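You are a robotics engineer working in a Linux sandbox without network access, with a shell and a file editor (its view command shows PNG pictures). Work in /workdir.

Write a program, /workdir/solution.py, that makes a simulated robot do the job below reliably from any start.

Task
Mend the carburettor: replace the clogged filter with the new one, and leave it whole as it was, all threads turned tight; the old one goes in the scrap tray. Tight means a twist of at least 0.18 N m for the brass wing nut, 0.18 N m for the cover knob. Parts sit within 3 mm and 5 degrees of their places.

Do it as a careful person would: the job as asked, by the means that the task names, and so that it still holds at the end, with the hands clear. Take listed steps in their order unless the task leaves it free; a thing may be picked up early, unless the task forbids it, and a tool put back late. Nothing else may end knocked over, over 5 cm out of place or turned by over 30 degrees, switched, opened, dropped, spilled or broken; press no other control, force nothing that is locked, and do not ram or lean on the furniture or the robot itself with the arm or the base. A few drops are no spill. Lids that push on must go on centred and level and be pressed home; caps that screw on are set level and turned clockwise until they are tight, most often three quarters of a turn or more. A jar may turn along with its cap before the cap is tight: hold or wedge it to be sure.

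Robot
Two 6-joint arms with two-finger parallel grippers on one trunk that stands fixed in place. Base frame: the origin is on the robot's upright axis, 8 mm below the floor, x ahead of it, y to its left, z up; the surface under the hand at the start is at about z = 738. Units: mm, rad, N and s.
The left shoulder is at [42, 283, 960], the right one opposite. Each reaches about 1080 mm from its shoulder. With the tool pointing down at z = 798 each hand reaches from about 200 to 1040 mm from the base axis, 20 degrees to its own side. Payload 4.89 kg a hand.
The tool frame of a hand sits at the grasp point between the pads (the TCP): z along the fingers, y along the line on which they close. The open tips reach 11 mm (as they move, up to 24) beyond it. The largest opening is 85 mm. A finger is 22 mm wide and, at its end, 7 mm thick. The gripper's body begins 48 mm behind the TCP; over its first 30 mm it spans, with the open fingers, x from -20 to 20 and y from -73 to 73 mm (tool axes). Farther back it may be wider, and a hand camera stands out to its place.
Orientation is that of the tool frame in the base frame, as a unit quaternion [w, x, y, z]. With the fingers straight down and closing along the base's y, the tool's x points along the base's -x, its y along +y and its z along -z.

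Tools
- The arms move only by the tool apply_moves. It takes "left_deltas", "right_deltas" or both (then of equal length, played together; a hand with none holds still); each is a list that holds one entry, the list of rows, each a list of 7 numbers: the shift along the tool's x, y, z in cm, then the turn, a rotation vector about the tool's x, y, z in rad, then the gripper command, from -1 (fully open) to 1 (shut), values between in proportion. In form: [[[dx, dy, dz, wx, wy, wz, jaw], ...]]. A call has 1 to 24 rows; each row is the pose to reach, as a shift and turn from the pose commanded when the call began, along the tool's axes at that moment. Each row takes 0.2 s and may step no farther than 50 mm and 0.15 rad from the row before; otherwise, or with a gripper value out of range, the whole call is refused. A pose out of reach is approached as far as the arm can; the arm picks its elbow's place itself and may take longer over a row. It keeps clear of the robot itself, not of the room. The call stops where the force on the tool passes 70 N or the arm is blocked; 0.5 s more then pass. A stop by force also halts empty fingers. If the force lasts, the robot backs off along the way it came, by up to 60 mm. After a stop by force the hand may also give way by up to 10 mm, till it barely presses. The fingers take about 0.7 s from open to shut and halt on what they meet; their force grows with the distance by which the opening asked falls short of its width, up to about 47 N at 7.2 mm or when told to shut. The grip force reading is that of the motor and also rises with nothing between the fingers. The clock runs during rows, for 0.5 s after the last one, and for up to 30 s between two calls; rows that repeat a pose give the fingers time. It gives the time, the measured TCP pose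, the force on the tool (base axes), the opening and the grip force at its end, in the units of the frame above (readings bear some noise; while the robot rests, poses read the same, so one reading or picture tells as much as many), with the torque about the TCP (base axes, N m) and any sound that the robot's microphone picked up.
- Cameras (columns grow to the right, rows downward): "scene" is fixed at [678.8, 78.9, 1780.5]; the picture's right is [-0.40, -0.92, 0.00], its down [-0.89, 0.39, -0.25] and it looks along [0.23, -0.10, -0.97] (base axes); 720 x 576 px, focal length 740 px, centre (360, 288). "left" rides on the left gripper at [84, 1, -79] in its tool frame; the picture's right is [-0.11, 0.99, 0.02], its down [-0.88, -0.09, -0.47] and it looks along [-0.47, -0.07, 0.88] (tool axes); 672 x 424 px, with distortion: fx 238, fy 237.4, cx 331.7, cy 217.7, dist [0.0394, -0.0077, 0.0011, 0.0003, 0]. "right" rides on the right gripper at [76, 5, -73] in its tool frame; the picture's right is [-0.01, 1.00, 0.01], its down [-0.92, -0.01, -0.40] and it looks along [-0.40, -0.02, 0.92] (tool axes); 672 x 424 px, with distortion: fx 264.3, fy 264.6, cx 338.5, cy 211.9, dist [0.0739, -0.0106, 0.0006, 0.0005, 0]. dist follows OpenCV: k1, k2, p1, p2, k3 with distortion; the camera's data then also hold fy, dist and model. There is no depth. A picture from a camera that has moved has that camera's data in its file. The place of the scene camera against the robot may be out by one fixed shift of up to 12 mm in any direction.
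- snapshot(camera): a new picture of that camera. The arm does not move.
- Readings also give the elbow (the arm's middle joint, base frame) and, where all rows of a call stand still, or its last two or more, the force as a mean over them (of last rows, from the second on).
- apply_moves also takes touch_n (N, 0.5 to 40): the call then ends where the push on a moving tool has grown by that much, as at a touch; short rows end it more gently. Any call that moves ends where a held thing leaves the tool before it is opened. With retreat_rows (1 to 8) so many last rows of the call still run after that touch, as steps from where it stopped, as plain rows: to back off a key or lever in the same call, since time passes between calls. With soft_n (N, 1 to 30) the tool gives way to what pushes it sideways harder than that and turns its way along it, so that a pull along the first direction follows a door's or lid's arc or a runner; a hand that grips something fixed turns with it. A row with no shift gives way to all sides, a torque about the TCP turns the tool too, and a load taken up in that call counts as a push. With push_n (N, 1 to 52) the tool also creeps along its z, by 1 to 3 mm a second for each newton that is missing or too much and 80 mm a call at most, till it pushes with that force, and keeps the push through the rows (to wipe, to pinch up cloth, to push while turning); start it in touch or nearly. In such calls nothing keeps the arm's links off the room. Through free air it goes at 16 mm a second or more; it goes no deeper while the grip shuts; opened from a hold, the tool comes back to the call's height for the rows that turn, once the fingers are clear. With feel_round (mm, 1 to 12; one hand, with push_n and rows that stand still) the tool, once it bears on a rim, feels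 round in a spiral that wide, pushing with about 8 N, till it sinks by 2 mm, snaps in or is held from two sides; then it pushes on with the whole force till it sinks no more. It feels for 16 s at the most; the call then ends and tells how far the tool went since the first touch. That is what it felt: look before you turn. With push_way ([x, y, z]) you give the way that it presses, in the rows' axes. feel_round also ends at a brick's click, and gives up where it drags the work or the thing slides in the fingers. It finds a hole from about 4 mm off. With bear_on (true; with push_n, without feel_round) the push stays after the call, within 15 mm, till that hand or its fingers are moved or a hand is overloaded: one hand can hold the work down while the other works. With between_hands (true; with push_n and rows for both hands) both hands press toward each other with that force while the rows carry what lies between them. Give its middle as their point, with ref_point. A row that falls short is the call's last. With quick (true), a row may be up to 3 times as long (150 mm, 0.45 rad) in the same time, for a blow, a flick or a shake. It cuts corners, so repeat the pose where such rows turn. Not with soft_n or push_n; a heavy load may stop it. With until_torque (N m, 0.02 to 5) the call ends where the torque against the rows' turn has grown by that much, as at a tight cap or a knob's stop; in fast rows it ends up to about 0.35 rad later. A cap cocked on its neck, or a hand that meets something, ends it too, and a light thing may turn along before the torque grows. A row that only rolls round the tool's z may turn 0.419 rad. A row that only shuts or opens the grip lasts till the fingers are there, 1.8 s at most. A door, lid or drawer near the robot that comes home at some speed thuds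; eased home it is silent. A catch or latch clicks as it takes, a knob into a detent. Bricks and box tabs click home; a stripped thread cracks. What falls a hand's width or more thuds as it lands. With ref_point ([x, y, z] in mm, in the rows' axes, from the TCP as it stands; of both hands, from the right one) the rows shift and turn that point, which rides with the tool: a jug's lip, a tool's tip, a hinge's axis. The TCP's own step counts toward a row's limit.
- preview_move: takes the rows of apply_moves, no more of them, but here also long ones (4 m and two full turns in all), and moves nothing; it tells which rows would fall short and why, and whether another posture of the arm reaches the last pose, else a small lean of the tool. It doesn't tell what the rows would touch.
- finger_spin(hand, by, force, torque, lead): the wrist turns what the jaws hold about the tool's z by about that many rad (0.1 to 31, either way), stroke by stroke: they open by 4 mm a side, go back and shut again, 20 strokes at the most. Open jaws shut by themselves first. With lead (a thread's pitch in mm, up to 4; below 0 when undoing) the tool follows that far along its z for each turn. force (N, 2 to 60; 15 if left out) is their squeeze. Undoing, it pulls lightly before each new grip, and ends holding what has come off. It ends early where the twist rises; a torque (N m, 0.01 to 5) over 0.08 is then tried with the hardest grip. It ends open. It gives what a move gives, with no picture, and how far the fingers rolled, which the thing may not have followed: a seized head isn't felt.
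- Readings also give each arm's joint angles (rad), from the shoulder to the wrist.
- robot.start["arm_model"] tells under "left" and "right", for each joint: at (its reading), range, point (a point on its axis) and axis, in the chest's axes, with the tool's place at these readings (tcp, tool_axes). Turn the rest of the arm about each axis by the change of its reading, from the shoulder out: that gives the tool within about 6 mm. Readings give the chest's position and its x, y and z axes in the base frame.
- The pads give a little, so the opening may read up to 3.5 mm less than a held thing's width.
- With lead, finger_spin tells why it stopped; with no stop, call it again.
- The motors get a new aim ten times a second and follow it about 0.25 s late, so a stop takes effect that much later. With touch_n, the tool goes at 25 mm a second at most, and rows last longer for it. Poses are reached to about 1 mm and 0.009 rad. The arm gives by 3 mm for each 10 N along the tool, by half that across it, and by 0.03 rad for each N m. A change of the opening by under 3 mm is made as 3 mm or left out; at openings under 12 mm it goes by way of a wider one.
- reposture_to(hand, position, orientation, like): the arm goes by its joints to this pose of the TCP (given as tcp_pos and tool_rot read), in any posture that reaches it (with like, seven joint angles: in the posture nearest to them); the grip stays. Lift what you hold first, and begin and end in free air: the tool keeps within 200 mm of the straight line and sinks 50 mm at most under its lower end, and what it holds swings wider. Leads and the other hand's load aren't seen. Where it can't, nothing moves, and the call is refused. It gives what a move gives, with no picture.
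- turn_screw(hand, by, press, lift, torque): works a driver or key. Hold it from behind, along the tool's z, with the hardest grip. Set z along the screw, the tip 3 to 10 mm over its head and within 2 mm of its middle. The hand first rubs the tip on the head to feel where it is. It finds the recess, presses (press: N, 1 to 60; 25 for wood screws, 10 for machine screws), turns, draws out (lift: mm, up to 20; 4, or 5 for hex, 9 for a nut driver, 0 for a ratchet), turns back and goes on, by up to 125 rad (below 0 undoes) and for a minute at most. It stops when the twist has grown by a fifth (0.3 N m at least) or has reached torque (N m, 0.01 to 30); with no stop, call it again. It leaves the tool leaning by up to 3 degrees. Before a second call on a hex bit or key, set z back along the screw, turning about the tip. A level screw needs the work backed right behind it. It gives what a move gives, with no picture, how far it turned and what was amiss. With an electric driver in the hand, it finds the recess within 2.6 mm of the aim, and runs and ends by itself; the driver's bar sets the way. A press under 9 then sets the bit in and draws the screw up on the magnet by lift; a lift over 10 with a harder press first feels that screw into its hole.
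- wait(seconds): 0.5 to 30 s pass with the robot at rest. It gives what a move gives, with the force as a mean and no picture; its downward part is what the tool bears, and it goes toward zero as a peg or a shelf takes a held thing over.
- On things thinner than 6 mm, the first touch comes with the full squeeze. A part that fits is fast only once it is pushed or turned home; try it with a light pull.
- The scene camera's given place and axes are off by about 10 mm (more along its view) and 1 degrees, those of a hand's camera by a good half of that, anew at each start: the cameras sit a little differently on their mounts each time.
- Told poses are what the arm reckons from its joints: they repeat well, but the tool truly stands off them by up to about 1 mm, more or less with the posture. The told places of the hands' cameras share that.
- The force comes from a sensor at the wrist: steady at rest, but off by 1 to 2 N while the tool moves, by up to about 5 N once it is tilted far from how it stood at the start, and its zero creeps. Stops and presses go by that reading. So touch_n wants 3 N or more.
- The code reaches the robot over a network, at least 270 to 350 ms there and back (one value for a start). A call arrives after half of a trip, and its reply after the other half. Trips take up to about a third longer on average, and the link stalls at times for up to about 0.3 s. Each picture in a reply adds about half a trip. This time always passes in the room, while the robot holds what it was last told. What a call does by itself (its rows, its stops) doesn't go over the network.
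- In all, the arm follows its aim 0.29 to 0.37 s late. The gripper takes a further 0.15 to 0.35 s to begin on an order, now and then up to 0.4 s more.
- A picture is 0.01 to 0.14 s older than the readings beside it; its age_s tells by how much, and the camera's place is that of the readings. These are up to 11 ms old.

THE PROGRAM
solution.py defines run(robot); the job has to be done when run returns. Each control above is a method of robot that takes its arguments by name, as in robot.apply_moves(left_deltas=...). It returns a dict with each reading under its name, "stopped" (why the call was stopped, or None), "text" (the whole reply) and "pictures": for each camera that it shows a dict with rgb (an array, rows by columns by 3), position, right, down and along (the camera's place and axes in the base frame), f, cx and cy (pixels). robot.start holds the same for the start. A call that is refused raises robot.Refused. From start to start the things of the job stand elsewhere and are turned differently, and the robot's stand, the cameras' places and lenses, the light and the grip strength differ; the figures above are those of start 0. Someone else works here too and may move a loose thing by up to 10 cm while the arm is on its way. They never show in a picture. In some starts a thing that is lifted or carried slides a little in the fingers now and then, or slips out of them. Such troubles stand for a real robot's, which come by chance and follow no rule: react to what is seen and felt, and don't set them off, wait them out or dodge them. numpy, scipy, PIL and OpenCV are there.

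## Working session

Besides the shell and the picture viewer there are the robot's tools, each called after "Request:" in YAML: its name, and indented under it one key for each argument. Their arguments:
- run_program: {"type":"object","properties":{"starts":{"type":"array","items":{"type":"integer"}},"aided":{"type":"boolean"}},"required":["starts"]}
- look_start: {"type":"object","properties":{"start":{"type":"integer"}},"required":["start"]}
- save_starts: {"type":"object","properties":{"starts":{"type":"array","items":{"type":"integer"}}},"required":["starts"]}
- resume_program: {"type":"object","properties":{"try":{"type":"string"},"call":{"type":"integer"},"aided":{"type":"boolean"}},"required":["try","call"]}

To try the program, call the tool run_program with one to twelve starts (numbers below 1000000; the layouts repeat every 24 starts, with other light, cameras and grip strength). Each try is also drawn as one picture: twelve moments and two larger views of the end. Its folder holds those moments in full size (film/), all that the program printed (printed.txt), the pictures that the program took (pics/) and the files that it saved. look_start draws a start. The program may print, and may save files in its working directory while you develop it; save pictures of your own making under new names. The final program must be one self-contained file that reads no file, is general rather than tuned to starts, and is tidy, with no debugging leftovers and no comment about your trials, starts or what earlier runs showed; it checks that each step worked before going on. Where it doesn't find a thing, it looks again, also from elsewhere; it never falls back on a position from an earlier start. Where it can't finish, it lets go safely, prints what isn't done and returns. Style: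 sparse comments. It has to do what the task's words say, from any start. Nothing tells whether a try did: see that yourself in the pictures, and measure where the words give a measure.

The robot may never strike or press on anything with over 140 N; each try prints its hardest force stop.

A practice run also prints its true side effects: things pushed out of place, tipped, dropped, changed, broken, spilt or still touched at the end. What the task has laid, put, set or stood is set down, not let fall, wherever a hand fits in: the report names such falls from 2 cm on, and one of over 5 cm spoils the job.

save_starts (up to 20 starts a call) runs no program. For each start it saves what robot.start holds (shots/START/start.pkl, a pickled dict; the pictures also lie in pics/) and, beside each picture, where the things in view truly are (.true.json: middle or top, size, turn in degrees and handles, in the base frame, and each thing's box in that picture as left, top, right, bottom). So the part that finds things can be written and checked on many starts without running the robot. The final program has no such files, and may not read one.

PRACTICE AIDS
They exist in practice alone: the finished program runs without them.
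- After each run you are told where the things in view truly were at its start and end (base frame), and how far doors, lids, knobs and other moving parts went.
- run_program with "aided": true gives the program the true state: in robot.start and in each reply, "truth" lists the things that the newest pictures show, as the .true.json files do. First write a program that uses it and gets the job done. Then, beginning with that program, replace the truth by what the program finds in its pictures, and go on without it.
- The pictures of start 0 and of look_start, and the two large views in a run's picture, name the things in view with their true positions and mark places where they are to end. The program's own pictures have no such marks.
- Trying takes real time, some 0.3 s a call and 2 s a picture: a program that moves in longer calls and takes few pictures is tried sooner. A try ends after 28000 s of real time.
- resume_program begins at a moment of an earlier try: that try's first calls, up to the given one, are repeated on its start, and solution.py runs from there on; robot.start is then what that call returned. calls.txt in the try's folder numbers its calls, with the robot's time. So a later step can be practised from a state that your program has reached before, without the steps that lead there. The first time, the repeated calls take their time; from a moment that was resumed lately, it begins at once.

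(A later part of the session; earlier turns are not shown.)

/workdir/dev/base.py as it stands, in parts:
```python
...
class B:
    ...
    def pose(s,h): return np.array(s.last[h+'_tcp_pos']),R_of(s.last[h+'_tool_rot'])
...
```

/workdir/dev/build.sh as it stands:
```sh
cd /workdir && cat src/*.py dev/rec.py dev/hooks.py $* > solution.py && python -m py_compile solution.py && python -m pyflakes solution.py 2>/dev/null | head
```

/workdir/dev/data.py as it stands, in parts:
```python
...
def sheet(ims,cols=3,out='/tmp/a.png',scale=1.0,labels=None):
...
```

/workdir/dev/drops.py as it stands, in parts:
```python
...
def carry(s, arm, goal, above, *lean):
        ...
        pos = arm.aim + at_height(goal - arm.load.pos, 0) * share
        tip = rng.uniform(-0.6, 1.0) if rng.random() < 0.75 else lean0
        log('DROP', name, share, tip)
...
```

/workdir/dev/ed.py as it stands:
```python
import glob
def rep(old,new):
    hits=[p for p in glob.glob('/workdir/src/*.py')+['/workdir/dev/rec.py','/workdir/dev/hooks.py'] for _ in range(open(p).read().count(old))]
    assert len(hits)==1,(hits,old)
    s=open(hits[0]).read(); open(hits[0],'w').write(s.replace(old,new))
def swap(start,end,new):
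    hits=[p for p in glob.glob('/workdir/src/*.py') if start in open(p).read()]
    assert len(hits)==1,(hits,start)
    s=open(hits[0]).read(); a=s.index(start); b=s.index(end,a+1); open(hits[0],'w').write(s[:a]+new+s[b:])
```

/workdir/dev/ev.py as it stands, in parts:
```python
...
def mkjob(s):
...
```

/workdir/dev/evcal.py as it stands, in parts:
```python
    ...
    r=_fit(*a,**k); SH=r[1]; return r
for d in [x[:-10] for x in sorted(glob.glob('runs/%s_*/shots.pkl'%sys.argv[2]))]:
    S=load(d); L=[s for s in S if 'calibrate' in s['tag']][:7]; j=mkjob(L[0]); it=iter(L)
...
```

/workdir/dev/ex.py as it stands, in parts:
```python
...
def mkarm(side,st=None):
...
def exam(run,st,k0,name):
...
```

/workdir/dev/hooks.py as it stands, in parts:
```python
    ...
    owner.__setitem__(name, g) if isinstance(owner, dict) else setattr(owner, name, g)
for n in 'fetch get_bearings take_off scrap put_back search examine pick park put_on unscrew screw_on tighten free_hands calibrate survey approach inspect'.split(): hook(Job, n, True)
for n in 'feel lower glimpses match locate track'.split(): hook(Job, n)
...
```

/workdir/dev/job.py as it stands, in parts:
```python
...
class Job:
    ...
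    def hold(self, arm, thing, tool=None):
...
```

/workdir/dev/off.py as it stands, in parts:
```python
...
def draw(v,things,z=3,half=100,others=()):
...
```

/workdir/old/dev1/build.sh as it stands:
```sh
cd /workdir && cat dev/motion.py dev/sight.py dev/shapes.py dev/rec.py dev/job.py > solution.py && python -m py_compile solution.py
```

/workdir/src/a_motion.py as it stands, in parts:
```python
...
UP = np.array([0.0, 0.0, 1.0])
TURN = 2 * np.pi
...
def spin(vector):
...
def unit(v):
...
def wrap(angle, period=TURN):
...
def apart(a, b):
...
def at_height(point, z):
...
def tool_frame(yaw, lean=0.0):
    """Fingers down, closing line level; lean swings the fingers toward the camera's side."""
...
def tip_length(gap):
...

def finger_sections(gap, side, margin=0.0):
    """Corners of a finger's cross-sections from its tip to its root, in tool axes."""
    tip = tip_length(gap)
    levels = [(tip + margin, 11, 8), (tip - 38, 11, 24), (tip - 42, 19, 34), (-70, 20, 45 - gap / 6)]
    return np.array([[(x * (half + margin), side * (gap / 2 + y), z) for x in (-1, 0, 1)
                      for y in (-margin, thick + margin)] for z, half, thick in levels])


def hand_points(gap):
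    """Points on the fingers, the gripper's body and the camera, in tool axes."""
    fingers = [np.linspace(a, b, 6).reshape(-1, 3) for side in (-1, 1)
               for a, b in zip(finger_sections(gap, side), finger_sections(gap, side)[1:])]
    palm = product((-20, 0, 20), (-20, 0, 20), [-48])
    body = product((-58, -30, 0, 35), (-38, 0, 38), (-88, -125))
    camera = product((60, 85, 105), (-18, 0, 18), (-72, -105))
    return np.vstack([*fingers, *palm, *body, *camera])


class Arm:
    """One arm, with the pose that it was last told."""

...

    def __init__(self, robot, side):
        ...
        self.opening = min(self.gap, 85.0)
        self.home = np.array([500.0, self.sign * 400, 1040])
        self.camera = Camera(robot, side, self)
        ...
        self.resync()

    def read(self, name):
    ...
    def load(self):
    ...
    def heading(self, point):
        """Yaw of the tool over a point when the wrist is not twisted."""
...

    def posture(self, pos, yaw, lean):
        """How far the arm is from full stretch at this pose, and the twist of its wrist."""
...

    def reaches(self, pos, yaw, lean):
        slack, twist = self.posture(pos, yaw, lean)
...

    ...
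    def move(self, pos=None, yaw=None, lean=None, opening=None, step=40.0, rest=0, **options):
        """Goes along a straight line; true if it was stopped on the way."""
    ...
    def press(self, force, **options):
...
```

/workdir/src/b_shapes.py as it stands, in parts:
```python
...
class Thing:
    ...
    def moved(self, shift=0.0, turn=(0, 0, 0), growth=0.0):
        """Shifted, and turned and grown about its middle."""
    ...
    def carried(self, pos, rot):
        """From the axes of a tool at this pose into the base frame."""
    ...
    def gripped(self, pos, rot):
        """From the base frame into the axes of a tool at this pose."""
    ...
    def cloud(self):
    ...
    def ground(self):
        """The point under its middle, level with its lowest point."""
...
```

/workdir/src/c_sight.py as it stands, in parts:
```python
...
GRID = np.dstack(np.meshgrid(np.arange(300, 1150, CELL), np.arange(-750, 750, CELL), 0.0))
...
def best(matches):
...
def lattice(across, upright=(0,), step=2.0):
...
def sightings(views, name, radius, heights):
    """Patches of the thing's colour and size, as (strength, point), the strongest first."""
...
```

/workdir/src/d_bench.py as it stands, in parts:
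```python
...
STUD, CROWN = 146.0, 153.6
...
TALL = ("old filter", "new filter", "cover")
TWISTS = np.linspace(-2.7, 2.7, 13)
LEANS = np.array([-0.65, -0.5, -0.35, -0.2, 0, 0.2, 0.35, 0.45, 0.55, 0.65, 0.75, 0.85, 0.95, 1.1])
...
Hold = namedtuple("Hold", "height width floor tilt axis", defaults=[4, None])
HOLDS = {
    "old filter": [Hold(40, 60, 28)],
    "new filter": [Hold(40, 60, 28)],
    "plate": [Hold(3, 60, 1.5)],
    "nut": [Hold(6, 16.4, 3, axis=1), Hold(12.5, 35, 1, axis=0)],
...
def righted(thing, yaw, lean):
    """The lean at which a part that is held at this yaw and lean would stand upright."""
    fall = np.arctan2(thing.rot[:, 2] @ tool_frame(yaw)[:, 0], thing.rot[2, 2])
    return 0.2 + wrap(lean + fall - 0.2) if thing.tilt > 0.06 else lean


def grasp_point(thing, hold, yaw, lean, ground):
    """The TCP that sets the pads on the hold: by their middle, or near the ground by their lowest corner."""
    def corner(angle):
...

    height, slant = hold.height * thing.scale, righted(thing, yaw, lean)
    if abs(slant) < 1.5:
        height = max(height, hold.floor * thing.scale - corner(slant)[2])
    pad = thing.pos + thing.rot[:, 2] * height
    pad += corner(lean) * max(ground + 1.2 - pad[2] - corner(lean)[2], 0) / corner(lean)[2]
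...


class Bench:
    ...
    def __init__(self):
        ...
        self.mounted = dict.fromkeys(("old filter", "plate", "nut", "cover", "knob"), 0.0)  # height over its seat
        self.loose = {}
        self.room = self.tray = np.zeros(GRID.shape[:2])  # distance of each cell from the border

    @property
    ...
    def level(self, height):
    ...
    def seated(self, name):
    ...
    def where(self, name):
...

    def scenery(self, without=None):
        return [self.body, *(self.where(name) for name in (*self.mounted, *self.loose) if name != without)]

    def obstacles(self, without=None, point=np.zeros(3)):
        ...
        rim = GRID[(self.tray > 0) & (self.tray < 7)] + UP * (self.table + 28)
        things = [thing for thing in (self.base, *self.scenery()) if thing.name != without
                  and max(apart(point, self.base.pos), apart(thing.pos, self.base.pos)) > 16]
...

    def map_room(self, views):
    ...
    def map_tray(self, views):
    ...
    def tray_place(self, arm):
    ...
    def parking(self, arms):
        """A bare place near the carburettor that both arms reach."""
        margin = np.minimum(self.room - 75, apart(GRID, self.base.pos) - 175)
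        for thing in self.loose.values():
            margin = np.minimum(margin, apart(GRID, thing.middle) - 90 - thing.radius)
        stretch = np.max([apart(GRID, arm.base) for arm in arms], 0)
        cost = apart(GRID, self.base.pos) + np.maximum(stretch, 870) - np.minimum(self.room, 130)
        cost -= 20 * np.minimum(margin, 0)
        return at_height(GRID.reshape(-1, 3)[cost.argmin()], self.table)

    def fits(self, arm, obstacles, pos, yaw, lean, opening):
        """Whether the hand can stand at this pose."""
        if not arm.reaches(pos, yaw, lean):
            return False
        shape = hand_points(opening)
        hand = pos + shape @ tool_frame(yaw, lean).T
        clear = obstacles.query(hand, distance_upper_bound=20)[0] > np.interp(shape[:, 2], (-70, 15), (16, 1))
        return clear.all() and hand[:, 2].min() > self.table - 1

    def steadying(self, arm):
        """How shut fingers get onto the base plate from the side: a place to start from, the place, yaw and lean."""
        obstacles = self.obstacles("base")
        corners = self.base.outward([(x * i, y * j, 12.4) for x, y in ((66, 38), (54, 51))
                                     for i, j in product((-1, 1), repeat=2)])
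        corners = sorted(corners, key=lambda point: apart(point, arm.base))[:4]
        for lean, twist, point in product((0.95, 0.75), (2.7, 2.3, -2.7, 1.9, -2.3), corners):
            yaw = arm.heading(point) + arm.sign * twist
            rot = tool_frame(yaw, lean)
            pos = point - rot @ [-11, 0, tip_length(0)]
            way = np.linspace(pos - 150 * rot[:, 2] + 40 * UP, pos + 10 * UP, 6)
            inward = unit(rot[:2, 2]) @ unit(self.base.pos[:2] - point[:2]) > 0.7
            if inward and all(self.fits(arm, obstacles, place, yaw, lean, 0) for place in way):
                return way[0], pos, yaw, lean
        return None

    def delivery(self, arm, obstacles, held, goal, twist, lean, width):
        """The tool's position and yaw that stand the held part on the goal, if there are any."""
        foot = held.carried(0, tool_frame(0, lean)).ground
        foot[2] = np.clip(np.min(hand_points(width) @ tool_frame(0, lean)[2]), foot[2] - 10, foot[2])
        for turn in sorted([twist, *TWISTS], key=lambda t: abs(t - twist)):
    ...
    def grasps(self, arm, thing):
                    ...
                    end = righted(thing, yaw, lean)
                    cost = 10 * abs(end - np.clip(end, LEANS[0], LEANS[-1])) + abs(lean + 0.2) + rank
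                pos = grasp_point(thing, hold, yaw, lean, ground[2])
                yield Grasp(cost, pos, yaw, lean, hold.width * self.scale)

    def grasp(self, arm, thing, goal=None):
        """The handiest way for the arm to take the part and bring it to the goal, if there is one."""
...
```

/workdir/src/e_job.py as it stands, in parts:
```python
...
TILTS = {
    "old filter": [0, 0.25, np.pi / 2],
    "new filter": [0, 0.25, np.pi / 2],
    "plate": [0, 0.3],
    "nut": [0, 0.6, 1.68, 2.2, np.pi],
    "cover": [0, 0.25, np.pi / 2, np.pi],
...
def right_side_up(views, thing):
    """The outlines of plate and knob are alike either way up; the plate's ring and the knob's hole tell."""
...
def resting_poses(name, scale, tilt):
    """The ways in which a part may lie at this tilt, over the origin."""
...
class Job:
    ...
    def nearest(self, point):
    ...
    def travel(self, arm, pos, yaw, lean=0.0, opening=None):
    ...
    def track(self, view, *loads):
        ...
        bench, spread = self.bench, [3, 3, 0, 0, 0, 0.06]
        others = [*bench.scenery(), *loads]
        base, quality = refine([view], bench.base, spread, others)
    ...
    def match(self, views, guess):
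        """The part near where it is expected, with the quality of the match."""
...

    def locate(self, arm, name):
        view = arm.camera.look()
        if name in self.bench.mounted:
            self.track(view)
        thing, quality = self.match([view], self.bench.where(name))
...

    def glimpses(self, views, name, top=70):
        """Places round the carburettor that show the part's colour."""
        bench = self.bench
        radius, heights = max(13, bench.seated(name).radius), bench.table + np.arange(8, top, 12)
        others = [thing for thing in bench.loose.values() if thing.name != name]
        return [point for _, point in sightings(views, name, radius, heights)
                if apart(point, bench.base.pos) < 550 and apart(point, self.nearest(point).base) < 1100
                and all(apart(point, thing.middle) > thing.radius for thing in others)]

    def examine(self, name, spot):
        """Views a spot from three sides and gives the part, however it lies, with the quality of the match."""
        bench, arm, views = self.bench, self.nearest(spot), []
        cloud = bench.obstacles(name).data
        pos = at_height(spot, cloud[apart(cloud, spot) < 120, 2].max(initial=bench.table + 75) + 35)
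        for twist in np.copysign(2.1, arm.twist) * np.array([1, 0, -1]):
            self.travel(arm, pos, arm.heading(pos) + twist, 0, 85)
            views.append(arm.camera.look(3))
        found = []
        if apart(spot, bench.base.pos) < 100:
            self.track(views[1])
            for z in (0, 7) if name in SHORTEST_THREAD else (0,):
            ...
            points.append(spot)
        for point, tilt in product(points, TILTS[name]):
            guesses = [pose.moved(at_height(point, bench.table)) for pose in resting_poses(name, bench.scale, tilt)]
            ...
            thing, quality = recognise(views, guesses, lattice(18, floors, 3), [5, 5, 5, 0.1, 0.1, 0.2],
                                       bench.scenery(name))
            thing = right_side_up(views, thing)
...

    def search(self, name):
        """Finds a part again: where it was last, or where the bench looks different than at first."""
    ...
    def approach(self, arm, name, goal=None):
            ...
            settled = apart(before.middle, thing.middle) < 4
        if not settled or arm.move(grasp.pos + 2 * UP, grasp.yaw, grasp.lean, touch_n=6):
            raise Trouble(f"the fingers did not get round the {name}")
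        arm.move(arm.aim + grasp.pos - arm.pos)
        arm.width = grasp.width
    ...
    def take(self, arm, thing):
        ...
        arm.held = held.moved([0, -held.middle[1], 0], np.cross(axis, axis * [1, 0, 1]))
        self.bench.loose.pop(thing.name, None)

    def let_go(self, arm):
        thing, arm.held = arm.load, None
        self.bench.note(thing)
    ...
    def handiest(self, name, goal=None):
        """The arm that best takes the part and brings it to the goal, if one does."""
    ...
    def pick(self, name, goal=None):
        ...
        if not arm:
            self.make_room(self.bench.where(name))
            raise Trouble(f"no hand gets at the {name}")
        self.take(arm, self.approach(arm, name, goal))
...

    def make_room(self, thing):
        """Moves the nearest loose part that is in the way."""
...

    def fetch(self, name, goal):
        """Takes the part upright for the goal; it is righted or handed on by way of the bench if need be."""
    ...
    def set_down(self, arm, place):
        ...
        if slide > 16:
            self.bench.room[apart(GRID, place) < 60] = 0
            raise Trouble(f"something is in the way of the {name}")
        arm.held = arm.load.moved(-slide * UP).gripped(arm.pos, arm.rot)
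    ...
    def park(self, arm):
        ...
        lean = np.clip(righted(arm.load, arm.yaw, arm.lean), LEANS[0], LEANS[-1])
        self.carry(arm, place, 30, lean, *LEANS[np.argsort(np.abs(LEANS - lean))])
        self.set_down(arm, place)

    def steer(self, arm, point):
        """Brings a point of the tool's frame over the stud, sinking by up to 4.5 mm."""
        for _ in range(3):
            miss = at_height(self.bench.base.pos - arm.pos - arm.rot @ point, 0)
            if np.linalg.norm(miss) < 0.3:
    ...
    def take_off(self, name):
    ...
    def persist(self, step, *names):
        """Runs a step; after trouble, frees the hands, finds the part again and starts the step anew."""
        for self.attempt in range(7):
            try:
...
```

```bash
cd /workdir && cp -r src old/src_028 && python - <<'E'
exec(open('dev/ed.py').read())
swap("def finger_sections","class Arm",'''def finger_sections(gap, side, margin=0.0):
    """Points on a finger's cross-sections from its tip to its root, in tool axes."""
    tip = tip_length(gap)
    levels = [(tip + margin, 11, 8), (tip - 38, 11, 24), (tip - 42, 19, 34), (-70, 20, 45 - gap / 6)]
    return np.array([[(x * (half + margin), side * (gap / 2 + y), z) for x in np.linspace(-1, 1, 7)
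                      for y in (-margin, thick + margin)] for z, half, thick in levels])


def hand_points(gap):
    """Points on the fingers, the gripper's body and the camera, in tool axes."""
    fingers = [np.linspace(a, b, count).reshape(-1, 3) for side in (-1, 1)
               for a, b, count in zip(finger_sections(gap, side), finger_sections(gap, side)[1:], (16, 2, 4))]
    palm = product((-20, 0, 20), (-20, 0, 20), [-48])
    body = product((-58, -30, 0, 35), (-38, 0, 38), (-88, -125))
    camera = product((60, 85, 105), (-18, 0, 18), (-72, -105))
    return np.vstack([*fingers, [*palm, *body, *camera]])


''')
rep("self.home = np.array([500.0, self.sign * 400, 1040])","self.home = np.array([450.0, self.sign * 410, 1040])")
swap("    def posture(self","    def reaches(self",'''    def wrist(self, pos, rot):
        """For a pose of the tool: the wrist's two bends and the forearm's end."""
        last = pos - self.TOOL * rot[:, 2]
        normal = spin(UP * self.heading(last))[:, 1]
        first = last - self.WRIST * unit(np.cross(rot[:, 2], normal))
        return last, first, first + self.sign * self.OFFSET * normal

    def bulk(self, pos, rot):
        """Middles and radii of balls round the gripper's body, the wrist and the forearm."""
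        last, first, end = self.wrist(pos, rot)
        gripper = [pos - back * rot[:, 2] for back in (100, 135, 170, 205)]
        return np.array([*gripper, last, first, end, end + 90 * unit(self.base - end)]), [48] * 4 + [62, 62, 84, 66]

    def posture(self, pos, yaw, lean):
        """How far the arm is from full stretch at this pose, and the twist of its wrist."""
        rot = tool_frame(yaw, lean)
        last, first, end = self.wrist(pos, rot)
        x, y, _ = (first - last) @ rot
        rough = yaw - self.heading(last)
        return self.LINKS - np.linalg.norm(end - self.base), rough + wrap(np.arctan2(y, x) - rough)

''')
swap("    def fits(self","    def steadying(self",'''    def fits(self, arm, obstacles, pos, yaw, lean, opening):
        """Whether hand and forearm can stand at this pose."""
        if not arm.reaches(pos, yaw, lean):
            return False
        rot, shape = tool_frame(yaw, lean), hand_points(opening)
        balls, radii = arm.bulk(pos, rot)
        if np.any(np.minimum(obstacles.query(balls)[0], balls[:, 2] - self.table) < radii):
            return False
        hand = pos + 1.5 * UP + shape @ rot.T
        clear = obstacles.query(hand, distance_upper_bound=20)[0] > np.interp(shape[:, 2], (-70, 10), (16, 2.5))
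        return clear.all() and hand[:, 2].min() > self.table

    def way_out(self, arm, thing, goal):
        """How shut fingertips draw a part into the open: from where, to where, yaw and lean."""
        obstacles, top = self.obstacles(thing.name), at_height(thing.middle, thing.cloud[:, 2].max())

        def cost(way):
            free = obstacles.query(thing.middle + np.outer((0.2, 0.5, 1), way))[0]
            return apart(top + way, goal) / 4 - np.minimum(free, 70).sum()

        ways = sorted((spin(UP * angle) @ [60, 0, 0] for angle in np.arange(0, TURN, 0.4)), key=cost)
        for way, lean, twist in product(ways[:4], (0, 0.55), sorted(TWISTS, key=abs)):
            yaw = arm.heading(top) + twist
            pos = top - tool_frame(yaw, lean) @ [-11 * np.sign(lean), 0, tip_length(0)]
            if all(self.fits(arm, obstacles, place, yaw, lean, 0) for place in np.linspace(pos, pos + way, 3) + 2 * UP):
                return pos, pos + way, yaw, lean
        return None

''')
swap("    def make_room(self","    def fetch(self",'''    def draw_out(self, thing):
        """Slides a part away from what it lies against."""
        arm = self.nearest(thing.middle)
        way = self.bench.way_out(arm, thing, self.bench.parking(self.arms))
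        if way:
            begin, end, yaw, lean = way
            self.travel(arm, begin + 30 * UP, yaw, lean, 0)
            arm.move(begin - 5 * UP, step=3, touch_n=3.5)
            arm.press(4, pos=at_height(end, arm.aim[2]), step=5)

''')
rep('''            self.make_room(self.bench.where(name))
''','''            if name in self.bench.loose:
                self.draw_out(self.bench.loose[name])
''')
swap("    height, slant = hold.height","    pad = thing.pos",'''    height = hold.height * thing.scale
    if thing.tilt < 0.4 or thing.name in TALL:
        height = max(height, hold.floor * thing.scale - corner(min(righted(thing, yaw, lean), LEANS[-1]))[2])
''')
rep('''    "old filter": [Hold(40, 60, 28)],
    "new filter": [Hold(40, 60, 28)],
''','''    "old filter": [Hold(40, 60, 28), Hold(26, 52, 0, axis=2)],
    "new filter": [Hold(40, 60, 28), Hold(26, 52, 0, axis=2)],
''')
rep('''    fall = np.arctan2(thing.rot[:, 2] @ tool_frame(yaw)[:, 0], thing.rot[2, 2])
    return 0.2 + wrap(lean + fall - 0.2) if thing.tilt > 0.06 else lean
''','''    along, across, _ = thing.rot[:, 2] @ tool_frame(yaw)
    if thing.tilt < 0.06 or abs(across) > 0.9:
        return lean
    return 0.2 + wrap(lean + np.arctan2(along, thing.rot[2, 2]) - 0.2)
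''')
rep('''                    cost = 10 * abs(end - np.clip(end, LEANS[0], LEANS[-1])) + abs(lean + 0.2) + rank
                pos = grasp_point(thing, hold, yaw, lean, ground[2])
''','''                    left = thing.tilt if hold.axis == 2 else abs(end - np.clip(end, LEANS[0], LEANS[-1]))
                    cost = 10 * left + abs(lean + 0.2) + rank
                pos = grasp_point(thing, hold, yaw, lean, ground[2])
                cost += 20 * sum(apart(pos, tried.pos) < 20 and abs(wrap(yaw - tried.yaw)) < 0.3
                                 for tried in self.blocked)
''')
rep('''        self.loose = {}
        self.room''','''        self.loose = {}
        self.blocked = []  # grasps at which the hand met something
        self.room''')
rep('''        if not settled or arm.move(grasp.pos + 2 * UP, grasp.yaw, grasp.lean, touch_n=6):
''','''        if not settled or arm.move(grasp.pos + 2 * UP, grasp.yaw, grasp.lean, touch_n=6):
            self.bench.blocked.append(grasp)
''')
rep('''        self.bench.loose.pop(thing.name, None)

    def let_go''','''        self.bench.loose.pop(thing.name, None)
        self.bench.blocked.clear()

    def let_go''')
rep('''    def locate(self, arm, name):
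''','''    def locate(self, arm, name):
        if arm.lean > 0.8:  # The fingers are in the camera's way.
            return self.bench.where(name)
''')
rep('''            self.bench.room[apart(GRID, place) < 60] = 0
''','')
rep('''        self.carry(arm, place, 30, lean, *LEANS[np.argsort(np.abs(LEANS - lean))])
        self.set_down(arm, place)
''','''        try:
            self.carry(arm, place, 30, lean, *LEANS[np.argsort(np.abs(LEANS - lean))])
            self.set_down(arm, place)
        finally:
            if arm.held:
                self.bench.room[apart(GRID, place) < 50] = 0
''')
rep('''        margin = np.minimum(self.room - 75, apart(GRID, self.base.pos) - 175)
        for thing in self.loose.values():
            margin = np.minimum(margin, apart(GRID, thing.middle) - 90 - thing.radius)
        stretch = np.max([apart(GRID, arm.base) for arm in arms], 0)
''','''        stretch = np.max([apart(GRID, arm.base) for arm in arms], 0)
        margin = np.min([self.room - 75, apart(GRID, self.base.pos) - 175, 915 - stretch,
                         *(apart(GRID, thing.middle) - 90 - thing.radius for thing in self.loose.values())], 0)
''')
rep('''    def scenery(self, without=None):
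        return [self.body, *(self.where(name) for name in (*self.mounted, *self.loose) if name != without)]
''','''    def stack(self, without=None):
        return [self.body, *(self.seated(name) for name in self.mounted if name != without)]
''')
rep("for thing in (self.base, *self.scenery()) if","for thing in (self.base, *self.stack(), *self.loose.values()) if")
rep("others = [*bench.scenery(), *loads]","others = [*bench.stack(), *bench.loose.values(), *loads]")
rep("bench.scenery(name))","bench.stack(name))")
rep("for self.attempt in range(7):","for self.attempt in range(9):")
E
cat > /tmp/k.py <<'E'
exec(open('/workdir/dev/ex.py').read())
a=mkarm('right'); print(a.posture(np.array([737.87,-254.96,754.22]),a.heading(np.array([737.87,-254.96]))+1.94,0))
for p,tw in (([695.3,-63.3,778.9],2.83),([721.3,-189.7,781.],2.83)):
    p=np.array(p); print(a.bulk(p,tool_frame(a.heading(p)+2.7,1.1))[0][-3:].round().tolist(),a.posture(p,a.heading(p)+2.7,1.1))
_r=recognise
def recognise(*a,**k):
    r=_r(*a,**k); print('   ',r[0].name,r[0].middle.round(1),'%.2f yaw %.2f q %.2f'%(r[0].tilt,r[0].yaw,r[1])); return r
j,views,f=exam('028',107,90,'nut'); ims=[draw(v,[f],z=4,half=40) for v in views]
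j,views,f=exam('028',109,58,'old filter'); ims+=[draw(v,[f],z=1.6,half=100) for v in views]
j,views,f=exam('028',96,59,'old filter'); ims+=[draw(v,[f],z=1.6,half=100) for v in views]
sheet(ims,3)
E
python /tmp/k.py
```

```text
(np.float64(231.21468966636894), np.float64(1.94))
[[435.0, -64.0, 804.0], [499.0, -181.0, 804.0], [423.0, -223.0, 831.0]] (np.float64(293.9239644088716), np.float64(2.8327776296635605))
[[465.0, -143.0, 806.0], [507.0, -270.0, 806.0], [426.0, -297.0, 834.0]] (np.float64(320.6955117011862), np.float64(2.8269802201913397))
    nut [662.8 239.8 728.5] 0.02 yaw 1.37 q 0.52
    nut [665.6 240.8 735. ] 0.56 yaw -1.89 q 0.55
    nut [666.3 245.6 739.1] 1.67 yaw 1.47 q 0.47
    nut [666.3 243.2 735.5] 2.30 yaw -1.90 q 0.40
    nut [663.9 241.3 733.3] 3.12 yaw 1.46 q 0.54
    nut [618.7 144.4 729.7] 0.04 yaw 0.79 q 0.20
    nut [637.9 156.2 731.9] 0.61 yaw 0.05 q 0.20
    nut [628.2 150.3 731.7] 1.57 yaw -2.88 q 0.28
    nut [633.6 153.1 731.4] 2.10 yaw -2.76 q 0.38
    nut [618.5 144.2 735.6] 3.02 yaw 0.48 q 0.20
    nut [792.7 181.5 743.6] 0.08 yaw 0.55 q 0.00
    nut [792.1 183.  747.1] 0.56 yaw 0.24 q 0.03
    nut [791.9 183.1 747.5] 1.80 yaw 0.52 q 0.03
    nut [792.6 184.9 757.3] 2.19 yaw -2.12 q 0.08
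    nut [792.  182.6 749.7] 3.09 yaw 0.29 q 0.00
107 90 [665.6 240.8 735. ] tilt 0.56 q 0.55 ground -0.6 [664.0, 242.0, 736.0] 0
    old filter [722.2  -3.4 763.1] 0.02 yaw -0.00 q 0.18
    old filter [724.9  -2.3 760.2] 0.23 yaw -2.09 q 0.33
    old filter [728.4  -1.8 768.5] 1.54 yaw 2.61 q 0.22
109 58 [728.4  -1.8 768.5] tilt 1.54 q 0.22 ground 3.7 [722.0, -7.0, 761.0] 0
    old filter [861.4  10.  815.7] 0.01 yaw 0.00 q 0.00
    old filter [945.2 -11.5 767.9] 0.10 yaw 0.00 q 0.49
    old filter [946.6  -7.8 766.4] 0.18 yaw -1.57 q 0.37
    old filter [943.6  -8.  764.9] 1.56 yaw -1.85 q 0.28
    old filter [896.2 -30.4 777.3] 0.07 yaw -0.00 q 0.07
    old filter [894.6 -26.9 784.9] 0.22 yaw 1.57 q 0.07
    old filter [893.9 -28.9 779.2] 1.55 yaw -2.89 q 0.07
96 59 [945.2 -11.5 767.9] tilt 0.10 q 0.49 ground 1.9 [942.0, -11.0, 770.0] 14
```

View /tmp/a.png

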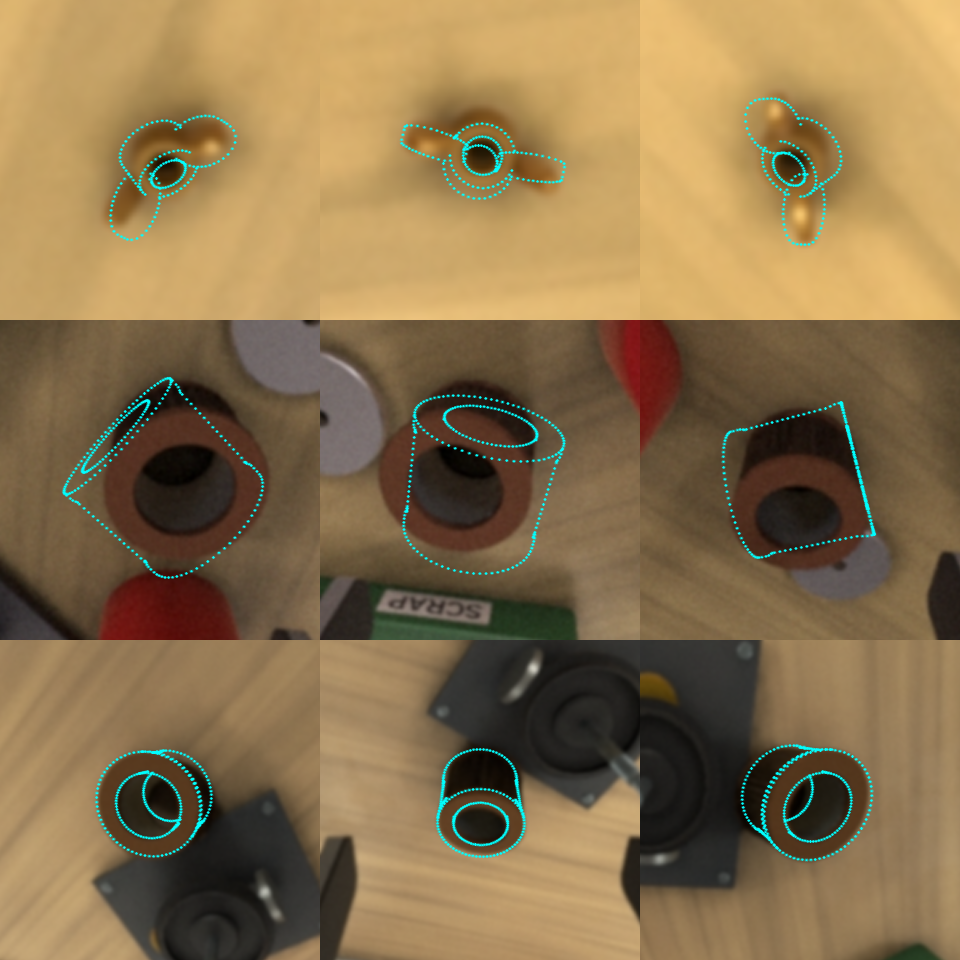

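```bash
cd /workdir && python - <<'E'
exec(open('dev/ed.py').read())
swap("    def glimpses(self","    def examine(self",'''    def glimpses(self, views, name, top=70):
        """Places round the carburettor that show the part's colour; those of other parts come last."""
        bench = self.bench
        radius, heights = max(13, bench.seated(name).radius), bench.table + np.arange(8, top, 12)
        others = [thing for thing in bench.loose.values() if thing.name != name]
        points = [point for _, point in sightings(views, name, radius, heights)
                  if apart(point, bench.base.pos) < 550 and apart(point, self.nearest(point).base) < 1100]
        return sorted(points, key=lambda point: any(apart(point, thing.middle) < thing.radius for thing in others))

    def lying(self, views, name, point, shifts):
        """The part as it best seems to rest near the point, with the quality of the match."""
        bench, found = self.bench, []
        for tilt in TILTS[name]:
            guesses = [pose.moved(point) for pose in resting_poses(name, bench.scale, tilt)]
            thing, quality = recognise(views, guesses, shifts, [5, 5, 5, 0.1, 0.1, 0.2], bench.stack(name))
            thing = right_side_up(views, thing)
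            found.append((thing, quality * (thing.ground[2] > bench.table - 4)))
        return best(found)

''')
swap("        for point, tilt in product(points","    def search(self",'''        for point in points:
            floors = np.arange(-4, 125 if apart(point, bench.base.pos) < 50 else 13, 4)
            found.append(self.lying(views, name, at_height(point, bench.table), lattice(18, floors, 3)))
        point = at_height(best(found)[0].middle, bench.table)
        return best([*found, self.lying(views, name, point, lattice(6, (0, 12.4 * bench.scale), 1.2))])

''')
E
cat > dev/evex.py <<'E'
exec(open('/workdir/dev/ex.py').read())
import re
name=sys.argv[1].replace('_',' '); seen=set()
for d in [x[:-10] for p in sys.argv[2:] for x in sorted(glob.glob('runs/%s_*/shots.pkl'%p))]:
    S=load(d); k=0
    while k<len(S):
        s=S[k]
        if s.get('stack') and s['stack'][-1].startswith('examine(%s'%name) and k+2<len(S):
            t=S[k+2]['T'].get(TRUE[name]); key=t and (d,*np.round(np.array(t['centre'])/15),round(t['tilt']/20))
            if t and key not in seen and apart(np.array(t['centre']),s['tool'][0])<60:
                seen.add(key); t0=time.time(); exam(d[5:8],int(d.split('start')[1]),k,name)
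            k+=3
        else: k+=1
E
export OMP_NUM_THREADS=1 OPENBLAS_NUM_THREADS=1; (for n in knob plate old_filter cover; do echo $n; timeout 500 python dev/evex.py $n 027 028; done > /tmp/o2.txt 2>&1 &); timeout 560 python dev/evex.py nut 026 027 028; cat /tmp/o2.txt
```

```text
knob
73 75 [721.3 451.3 752.6] tilt 1.53 q 0.73 ground -0.4 [721.0, 451.0, 752.0] 90
75 31 [714.2 -15.1 759.3] tilt 0.71 q 0.53 ground 12.4 [715.0, -16.0, 757.0] 0
76 33 [703.7  90.4 751.7] tilt 1.57 q 0.77 ground -0.2 [703.0, 90.0, 751.0] 90
80 33 [767.4  11.2 763.8] tilt 3.12 q 0.77 ground 13.1 [767.0, 12.0, 761.0] 180
83 29 [751.3  51.6 737. ] tilt 3.11 q 1.00 ground 0.2 [751.0, 52.0, 737.0] 180
101 34 [ 843.4 -115.2  736.2] tilt 3.13 q 0.77 ground 0.9 [844.0, -115.0, 735.0] 180
115 33 [ 827.1 -216.6  730.4] tilt 3.12 q 1.00 ground 0.5 [827.0, -216.0, 730.0] 180
97 36 [859.6 -18.7 745.9] tilt 3.11 q 0.79 ground 0.7 [860.0, -19.0, 746.0] 180
plate
73 130 [697.4  15.6 742.4] tilt 3.13 q 0.84 ground 1.1 [697.0, 16.0, 744.0] 174
73 135 [713.4  11.2 742.7] tilt 3.14 q 0.82 ground 1.5 [717.0, 8.0, 763.0] 119
77 69 [586.1  81.9 730. ] tilt 0.05 q 0.77 ground -0.9 [587.0, 82.0, 730.0] 0
87 86 [650.1  56.  738.4] tilt 3.12 q 0.78 ground 0.8 [650.0, 56.0, 738.0] 180
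91 89 [682.5 -23.1 724.2] tilt 0.06 q 0.84 ground -0.9 [683.0, -23.0, 725.0] 0
95 48 [749.6 205.8 725.1] tilt 0.07 q 0.74 ground -1.9 [750.0, 206.0, 725.0] 0
100 72 [659.4 131.8 740. ] tilt 3.09 q 0.83 ground -0.3 [659.0, 132.0, 740.0] 180
100 105 [691.9 179.6 740.4] tilt 0.04 q 0.83 ground -0.1 [692.0, 180.0, 740.0] 0
101 72 [751.4  67.5 738.8] tilt 0.28 q 0.85 ground 0.9 [751.0, 68.0, 738.0] 16
101 83 [673.8 -40.5 730.6] tilt 0.05 q 0.80 ground -0.7 [674.0, -40.0, 730.0] 0
104 59 [655.4 -47.2 743.6] tilt 3.12 q 0.76 ground 0.9 [656.0, -48.0, 744.0] 180
109 47 [688.2 -70.5 739.6] tilt 3.09 q 0.82 ground -0.1 [688.0, -70.0, 740.0] 180
98 47 [684.6  70.8 731.3] tilt 0.03 q 0.78 ground -0.3 [685.0, 71.0, 730.0] 0
99 49 [780.3 -35.8 842.2] tilt 0.00 q 0.53 ground 104.1 [780.0, -36.0, 842.0] 0
99 73 [ 773.8 -146.9  739.3] tilt 0.01 q 0.86 ground 0.9 [774.0, -147.0, 739.0] 0
99 78 [ 759.7 -139.9  739.7] tilt 0.00 q 0.86 ground 1.4 [760.0, -140.0, 739.0] 0
old_filter
76 63 [910.2 -73.5 763.9] tilt 1.57 q 0.79 ground 0.6 [910.0, -72.0, 763.0] 90
76 74 [ 640.6 -126.6  759.6] tilt 0.00 q 0.78 ground -0.4 [641.0, -126.0, 760.0] 180
76 79 [ 653.9 -112.3  759.6] tilt 0.00 q 0.77 ground -0.4 [654.0, -111.0, 760.0] 180
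87 54 [ 800.5 -153.4  760.2] tilt 0.01 q 0.76 ground 0.6 [800.0, -153.0, 760.0] 0
91 63 [ 859.3 -253.6  748.8] tilt 1.57 q 0.74 ground 1.0 [860.0, -253.0, 749.0] 90
91 71 [ 683.7 -286.7  744.4] tilt 0.01 q 0.80 ground 0.1 [684.0, -286.0, 745.0] 180
95 56 [832.2 -69.2 743.7] tilt 0.00 q 0.71 ground -1.2 [832.0, -69.0, 744.0] 0
109 58 [721.5  -6.8 760.9] tilt 0.01 q 0.69 ground 0.3 [722.0, -7.0, 761.0] 0
97 68 [ 954.9 -118.2  768. ] tilt 1.57 q 0.71 ground 4.6 [955.0, -119.0, 768.0] 90
98 55 [890.  -77.5 750.9] tilt 0.01 q 0.73 ground -0.5 [890.0, -77.0, 751.0] 0
cover
91 115 [ 616.  -150.9  758.1] tilt 1.57 q 0.52 ground 1.0 [616.0, -150.0, 759.0] 90
91 120 [ 617.6 -156.7  756.8] tilt 1.56 q 0.60 ground -0.5 [618.0, -156.0, 757.0] 90
95 35 [855.2  31.  758.7] tilt 3.14 q 0.56 ground -0.2 [855.0, 31.0, 758.0] 180
101 106 [620.4  16.5 769.6] tilt 0.00 q 0.69 ground 0.8 [620.0, 16.0, 769.0] 0
102 48 [681.6 191.7 760.6] tilt 0.00 q 0.73 ground 0.7 [681.0, 191.0, 760.0] 0
107 116 [620.3 196.4 767. ] tilt 0.00 q 0.64 ground 0.7 [620.0, 197.0, 766.0] 0
115 55 [669.6 -87.6 760.8] tilt 0.00 q 0.72 ground 0.4 [670.0, -88.0, 760.0] 0
115 68 [ 647.2 -155.4  760.4] tilt 0.00 q 0.77 ground -0.0 [647.0, -155.0, 760.0] 0
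```

```bash
cd /workdir && export OMP_NUM_THREADS=1 OPENBLAS_NUM_THREADS=1; (timeout 1500 python -u dev/evex.py nut 028 027 > /tmp/o1.txt 2>&1 &); cat > dev/evplan.py <<'E'
exec(open('/workdir/dev/ex.py').read())
arms=[mkarm('left'),mkarm('right')]
def full(S,k):
    j=mkjob(S[k]); j.arms=arms; vs=[V(s,6) for s in S if 'get_bearings' in s['tag'] and 'survey' in s['tag']][-3:]
    j.bench.map_room(vs); j.bench.map_tray(vs); return j
def G(a,g,p): return g and '%s c%.1f tw%.2f l%.2f w%.0f'%(a.side[0],g.cost,g.yaw-a.heading(p),g.lean,g.width)
def plan(j,name):
    b=j.bench; f=b.where(name); a=j.handiest(name); place=b.parking(arms)
    if not a: print('  none; way out',b.way_out(j.nearest(f.middle),f,place)); return
    g=b.grasp(a,f); held=f.gripped(g.pos,tool_frame(g.yaw,g.lean)); lean=np.clip(righted(f,g.yaw,g.lean),LEANS[0],LEANS[-1])
    for l in (lean,*LEANS[np.argsort(np.abs(LEANS-lean))]):
        p=b.delivery(a,b.obstacles(f.name,place),held,place,g.yaw-a.heading(f.pos),l,g.width)
        if p:
            e=held.carried(p[0],tool_frame(p[1],l)); print('  ',G(a,g,f.pos),'-> lean %.2f tw %.2f tilt %.2f gap %.1f'%(l,p[1]-a.heading(place),e.tilt,e.ground[2]-b.table),place); break
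if __name__=='__main__':
    for r,st,k,name in (('028',99,86,'plate'),('028',101,114,'knob'),('028',96,65,'old filter'),('028',102,57,'nut'),('028',115,64,'nut'),('028',104,79,'old filter'),('027',95,92,'nut'),('028',98,86,'nut'),('028',100,114,'nut'),('028',97,74,'old filter'),('028',100,103,'plate')):
        t0=time.time(); j=full(load('runs/%s_start%d'%(r,st)),k); print(st,name,end=''); plan(j,name)
    for d in sorted(glob.glob('runs/02[678]_*')):
        S=load(d); ks=[k for k,s in enumerate(S) if s.get('stack') and s['stack'][0].startswith('take_off(nut') and 'unscrew' in s['stack'][1]]
        if not ks: continue
        j=full(S,ks[0]); b=j.bench; w=j.nearest(b.base.pos); h=arms[w is arms[0]]; y=b.steadying(h)
        tp=b.tray_place(j.nearest(GRID.reshape(-1, 3)[b.tray.argmax()]))
        print(d[5:],y and 'hold tw%.1f l%.2f'%(y[2]-h.heading(y[1]),y[3]),*(G(a,b.grasp(a,b.where(n),g),b.where(n).pos) if (a:=j.handiest(n,g)) else 'NONE' for n,g in (('nut',None),('old filter',tp),('new filter',b.level(STUD)))),sep=' | ')
E
timeout 560 python -u dev/evplan.py; cat /tmp/o1.txt
```

```text
99 plate  none; way out (array([ 759.81, -139.98,  767.39]), array([ 806.35, -177.86,  767.39]), np.float64(0.20176128306738833), 0)
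101 knob   r c14.4 tw-0.90 l-0.65 w34 -> lean 1.10 tw -1.80 tilt 1.39 gap 0.0 [660.   141.   725.38]
96 old filter   r c2.4 tw-0.00 l-0.35 w60 -> lean -0.42 tw -0.00 tilt 0.07 gap 0.0 [723.   198.   737.11]
102 nut  none; way out (array([757.55, 149.55, 762.71]), array([703.74, 123.  , 762.71]), np.float64(-0.1899175470568153), 0)
115 nut  none; way out (array([ 747.38, -126.73,  760.94]), array([703.14, -86.2 , 760.94]), np.float64(0.2228582299124741), 0)
104 old filter  none; way out None
95 nut  none; way out (array([759.14,  59.83, 759.85]), array([734.18, 114.39, 759.85]), np.float64(-0.30460613046162577), 0)
98 nut   r c15.4 tw-0.35 l-0.65 w33 -> lean 0.95 tw -2.25 tilt 1.54 gap 9.5 [693.    24.   726.89]
100 nut   r c1.4 tw1.49 l-0.65 w32 -> lean 1.03 tw 1.80 tilt 0.02 gap 5.6 [705.   195.   735.77]
97 old filter   r c16.7 tw-0.38 l-0.20 w47 -> lean -0.20 tw -0.38 tilt 1.57 gap 0.0 [618.   297.   736.35]
100 plate   l c14.4 tw-1.35 l-0.65 w55 -> lean 1.10 tw 0.45 tilt 1.39 gap -0.0 [687.   246.   735.77]
026_start10 | hold tw-2.7 l0.95 | l c0.0 tw0.13 l0.00 w15 | r c0.9 tw-2.70 l0.65 w56 | l c0.0 tw2.70 l0.35 w56
026_start22 | hold tw2.7 l0.95 | l c0.0 tw0.07 l0.00 w15 | r c1.2 tw-2.70 l0.75 w55 | l c0.0 tw2.70 l0.35 w55
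026_start49 | hold tw-2.7 l0.95 | l c0.0 tw0.16 l0.00 w15 | r c0.0 tw-2.70 l0.35 w55 | l c0.0 tw2.70 l0.35 w55
026_start51 | hold tw2.7 l0.95 | r c0.0 tw-0.32 l0.00 w16 | r c0.0 tw-2.70 l0.35 w60 | r c0.0 tw-2.70 l0.35 w60
100 43 [ 715.5 -155.4  743. ] tilt 1.68 q 0.77 ground 0.2 [716.0, -158.0, 743.0] 96Traceback (most recent call last):
  File "/workdir/dev/evplan.py", line 19, in <module>
    S=load(d); ks=[k for k,s in enumerate(S) if s.get('stack') and s['stack'][0].startswith('take_off(nut') and 'unscrew' in s['stack'][1]]
  File "/workdir/dev/data.py", line 3, in load
    S=pickle.load(open(d+'/shots.pkl','rb'))
                  ~~~~^^^^^^^^^^^^^^^^^^^^^
FileNotFoundError: [Errno 2] No such file or directory: 'runs/026_start52/shots.pkl'
```

```bash
cd /workdir && export OMP_NUM_THREADS=1 OPENBLAS_NUM_THREADS=1; sed -i 's/product(ways\[:4\], (0, 0.55),/product(ways[:4], (0, 0.5, 0.9),/' src/d_bench.py; sed -i "s#for d in sorted(glob.glob('runs/02\[678\]_\*')):#for d in [x[:-10] for x in sorted(glob.glob('runs/02[678]_*/shots.pkl'))]:#" dev/evplan.py; timeout 560 python -u dev/evplan.py | sed -n '6p;16,$p' | cut -c1-130; cat /tmp/o1.txt
```

```text
104 old filter  none; way out (array([1040.37,   99.66,  823.24]), array([983.83, 119.76, 823.24]), np.float64(2.5093667821617234)
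026_start54 | hold tw-2.3 l0.95 | l c0.0 tw0.24 l0.00 w15 | r c0.0 tw-2.70 l0.35 w54 | l c0.0 tw2.70 l0.35 w54
026_start55 | hold tw-2.7 l0.95 | l c0.0 tw0.13 l0.00 w16 | r c0.0 tw-2.70 l0.35 w59 | l c0.0 tw2.70 l0.35 w59
026_start56 | hold tw2.7 l0.95 | l c0.0 tw0.27 l0.00 w17 | r c0.0 tw-2.70 l0.35 w61 | l c0.0 tw2.70 l0.35 w61
026_start61 | hold tw2.7 l0.95 | l c0.0 tw0.17 l0.00 w16 | r c0.0 tw-2.70 l0.35 w59 | l c0.0 tw2.70 l0.35 w59
026_start62 | hold tw2.7 l0.95 | l c0.0 tw0.12 l0.00 w16 | r c0.3 tw-2.70 l0.45 w58 | l c0.0 tw2.70 l0.35 w58
026_start63 | hold tw2.3 l0.95 | r c0.0 tw-0.33 l0.00 w17 | r c0.0 tw-2.70 l0.35 w61 | l c0.0 tw2.70 l0.35 w61
026_start67 | hold tw2.7 l0.95 | r c0.0 tw-0.24 l0.00 w16 | r c0.0 tw-2.70 l0.35 w57 | r c0.0 tw-2.70 l0.35 w57
027_start73 | hold tw-2.7 l0.95 | l c0.0 tw0.16 l0.00 w15 | r c0.0 tw-2.70 l0.35 w55 | l c0.0 tw2.70 l0.35 w55
027_start76 | hold tw-2.7 l0.95 | l c0.0 tw0.32 l0.00 w15 | r c0.0 tw-2.70 l0.35 w54 | l c0.0 tw2.70 l0.35 w54
027_start77 | hold tw2.7 l0.95 | l c0.0 tw0.19 l0.00 w17 | r c0.0 tw-2.70 l0.35 w63 | l c0.0 tw2.70 l0.35 w63
027_start83 | hold tw-2.7 l0.95 | l c0.0 tw0.23 l0.00 w15 | r c0.0 tw-2.70 l0.35 w55 | l c0.0 tw2.70 l0.35 w55
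027_start87 | hold tw2.3 l0.95 | r c0.0 tw-0.33 l0.00 w17 | r c0.0 tw-2.70 l0.35 w61 | l c0.0 tw2.70 l0.35 w61
027_start91 | hold tw2.7 l0.95 | r c0.0 tw-0.24 l0.00 w16 | r c0.0 tw-2.70 l0.35 w57 | r c0.0 tw-2.70 l0.35 w57
027_start95 | hold tw2.7 l0.95 | l c0.0 tw0.15 l0.00 w15 | r c0.3 tw-2.70 l0.45 w54 | l c0.0 tw2.70 l0.35 w54
028_start100 | hold tw-2.7 l0.95 | l c0.0 tw0.32 l0.00 w15 | r c0.0 tw-2.70 l0.35 w55 | l c0.0 tw2.70 l0.35 w55
028_start101 | hold tw-2.7 l0.95 | l c0.0 tw0.19 l0.00 w17 | r c0.0 tw-2.70 l0.35 w63 | l c0.0 tw2.70 l0.35 w63
028_start102 | hold tw-2.3 l0.95 | l c0.0 tw0.23 l0.00 w15 | r c0.0 tw-2.70 l0.35 w54 | l c0.0 tw2.70 l0.35 w54
028_start104 | hold tw-2.7 l0.95 | l c0.0 tw0.27 l0.00 w17 | r c0.0 tw-2.70 l0.35 w61 | l c0.0 tw2.70 l0.35 w61
028_start107 | hold tw-2.7 l0.95 | l c0.0 tw0.23 l0.00 w15 | r c0.0 tw-2.70 l0.35 w55 | l c0.0 tw2.70 l0.35 w55
028_start109 | hold tw-2.3 l0.95 | l c0.0 tw0.17 l0.00 w16 | r c0.0 tw-2.70 l0.35 w59 | l c0.0 tw2.70 l0.35 w59
028_start115 | hold tw2.7 l0.95 | r c0.0 tw-0.24 l0.00 w16 | r c0.0 tw-2.70 l0.35 w57 | r c0.0 tw-2.70 l0.35 w57
028_start96 | hold tw-2.3 l0.95 | l c0.0 tw0.31 l0.00 w16 | r c0.0 tw-2.70 l0.35 w60 | l c0.0 tw2.70 l0.35 w60
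028_start97 | hold tw-2.7 l0.95 | l c0.0 tw0.16 l0.00 w15 | r c0.0 tw-2.70 l0.35 w55 | l c0.0 tw2.70 l0.35 w55
028_start98 | hold tw-2.7 l0.95 | l c0.0 tw0.29 l0.00 w15 | r c0.0 tw-2.70 l0.35 w56 | l c0.0 tw2.70 l0.35 w56
028_start99 | hold tw2.7 l0.95 | r c0.0 tw-0.32 l0.00 w16 | r c0.0 tw-2.70 l0.35 w60 | r c0.0 tw-2.70 l0.35 w60
100 43 [ 715.5 -155.4  743. ] tilt 1.68 q 0.77 ground 0.2 [716.0, -158.0, 743.0] 96
100 116 [ 718.4 -153.9  743.1] tilt 1.69 q 0.73 ground 0.3 [719.0, -156.0, 743.0] 96
100 136 [ 726.7 -145.4  743.2] tilt 1.68 q 0.68 ground 0.4 [728.0, -147.0, 743.0] 96
```

```bash
cd /workdir && sed -i "s/if rng.random() < 0.75 else lean0/if rng.random() < 0.45 else lean0/; s/^DROP = .*/DROP = {'nut': 1.5, 'knob': 0.6, 'cover': 0.7}/" dev/drops.py && sed -i "s/'fetch get_bearings/'draw_out fetch get_bearings/" dev/hooks.py && sh dev/build.sh dev/drops.py
```

```text
(no output)
```

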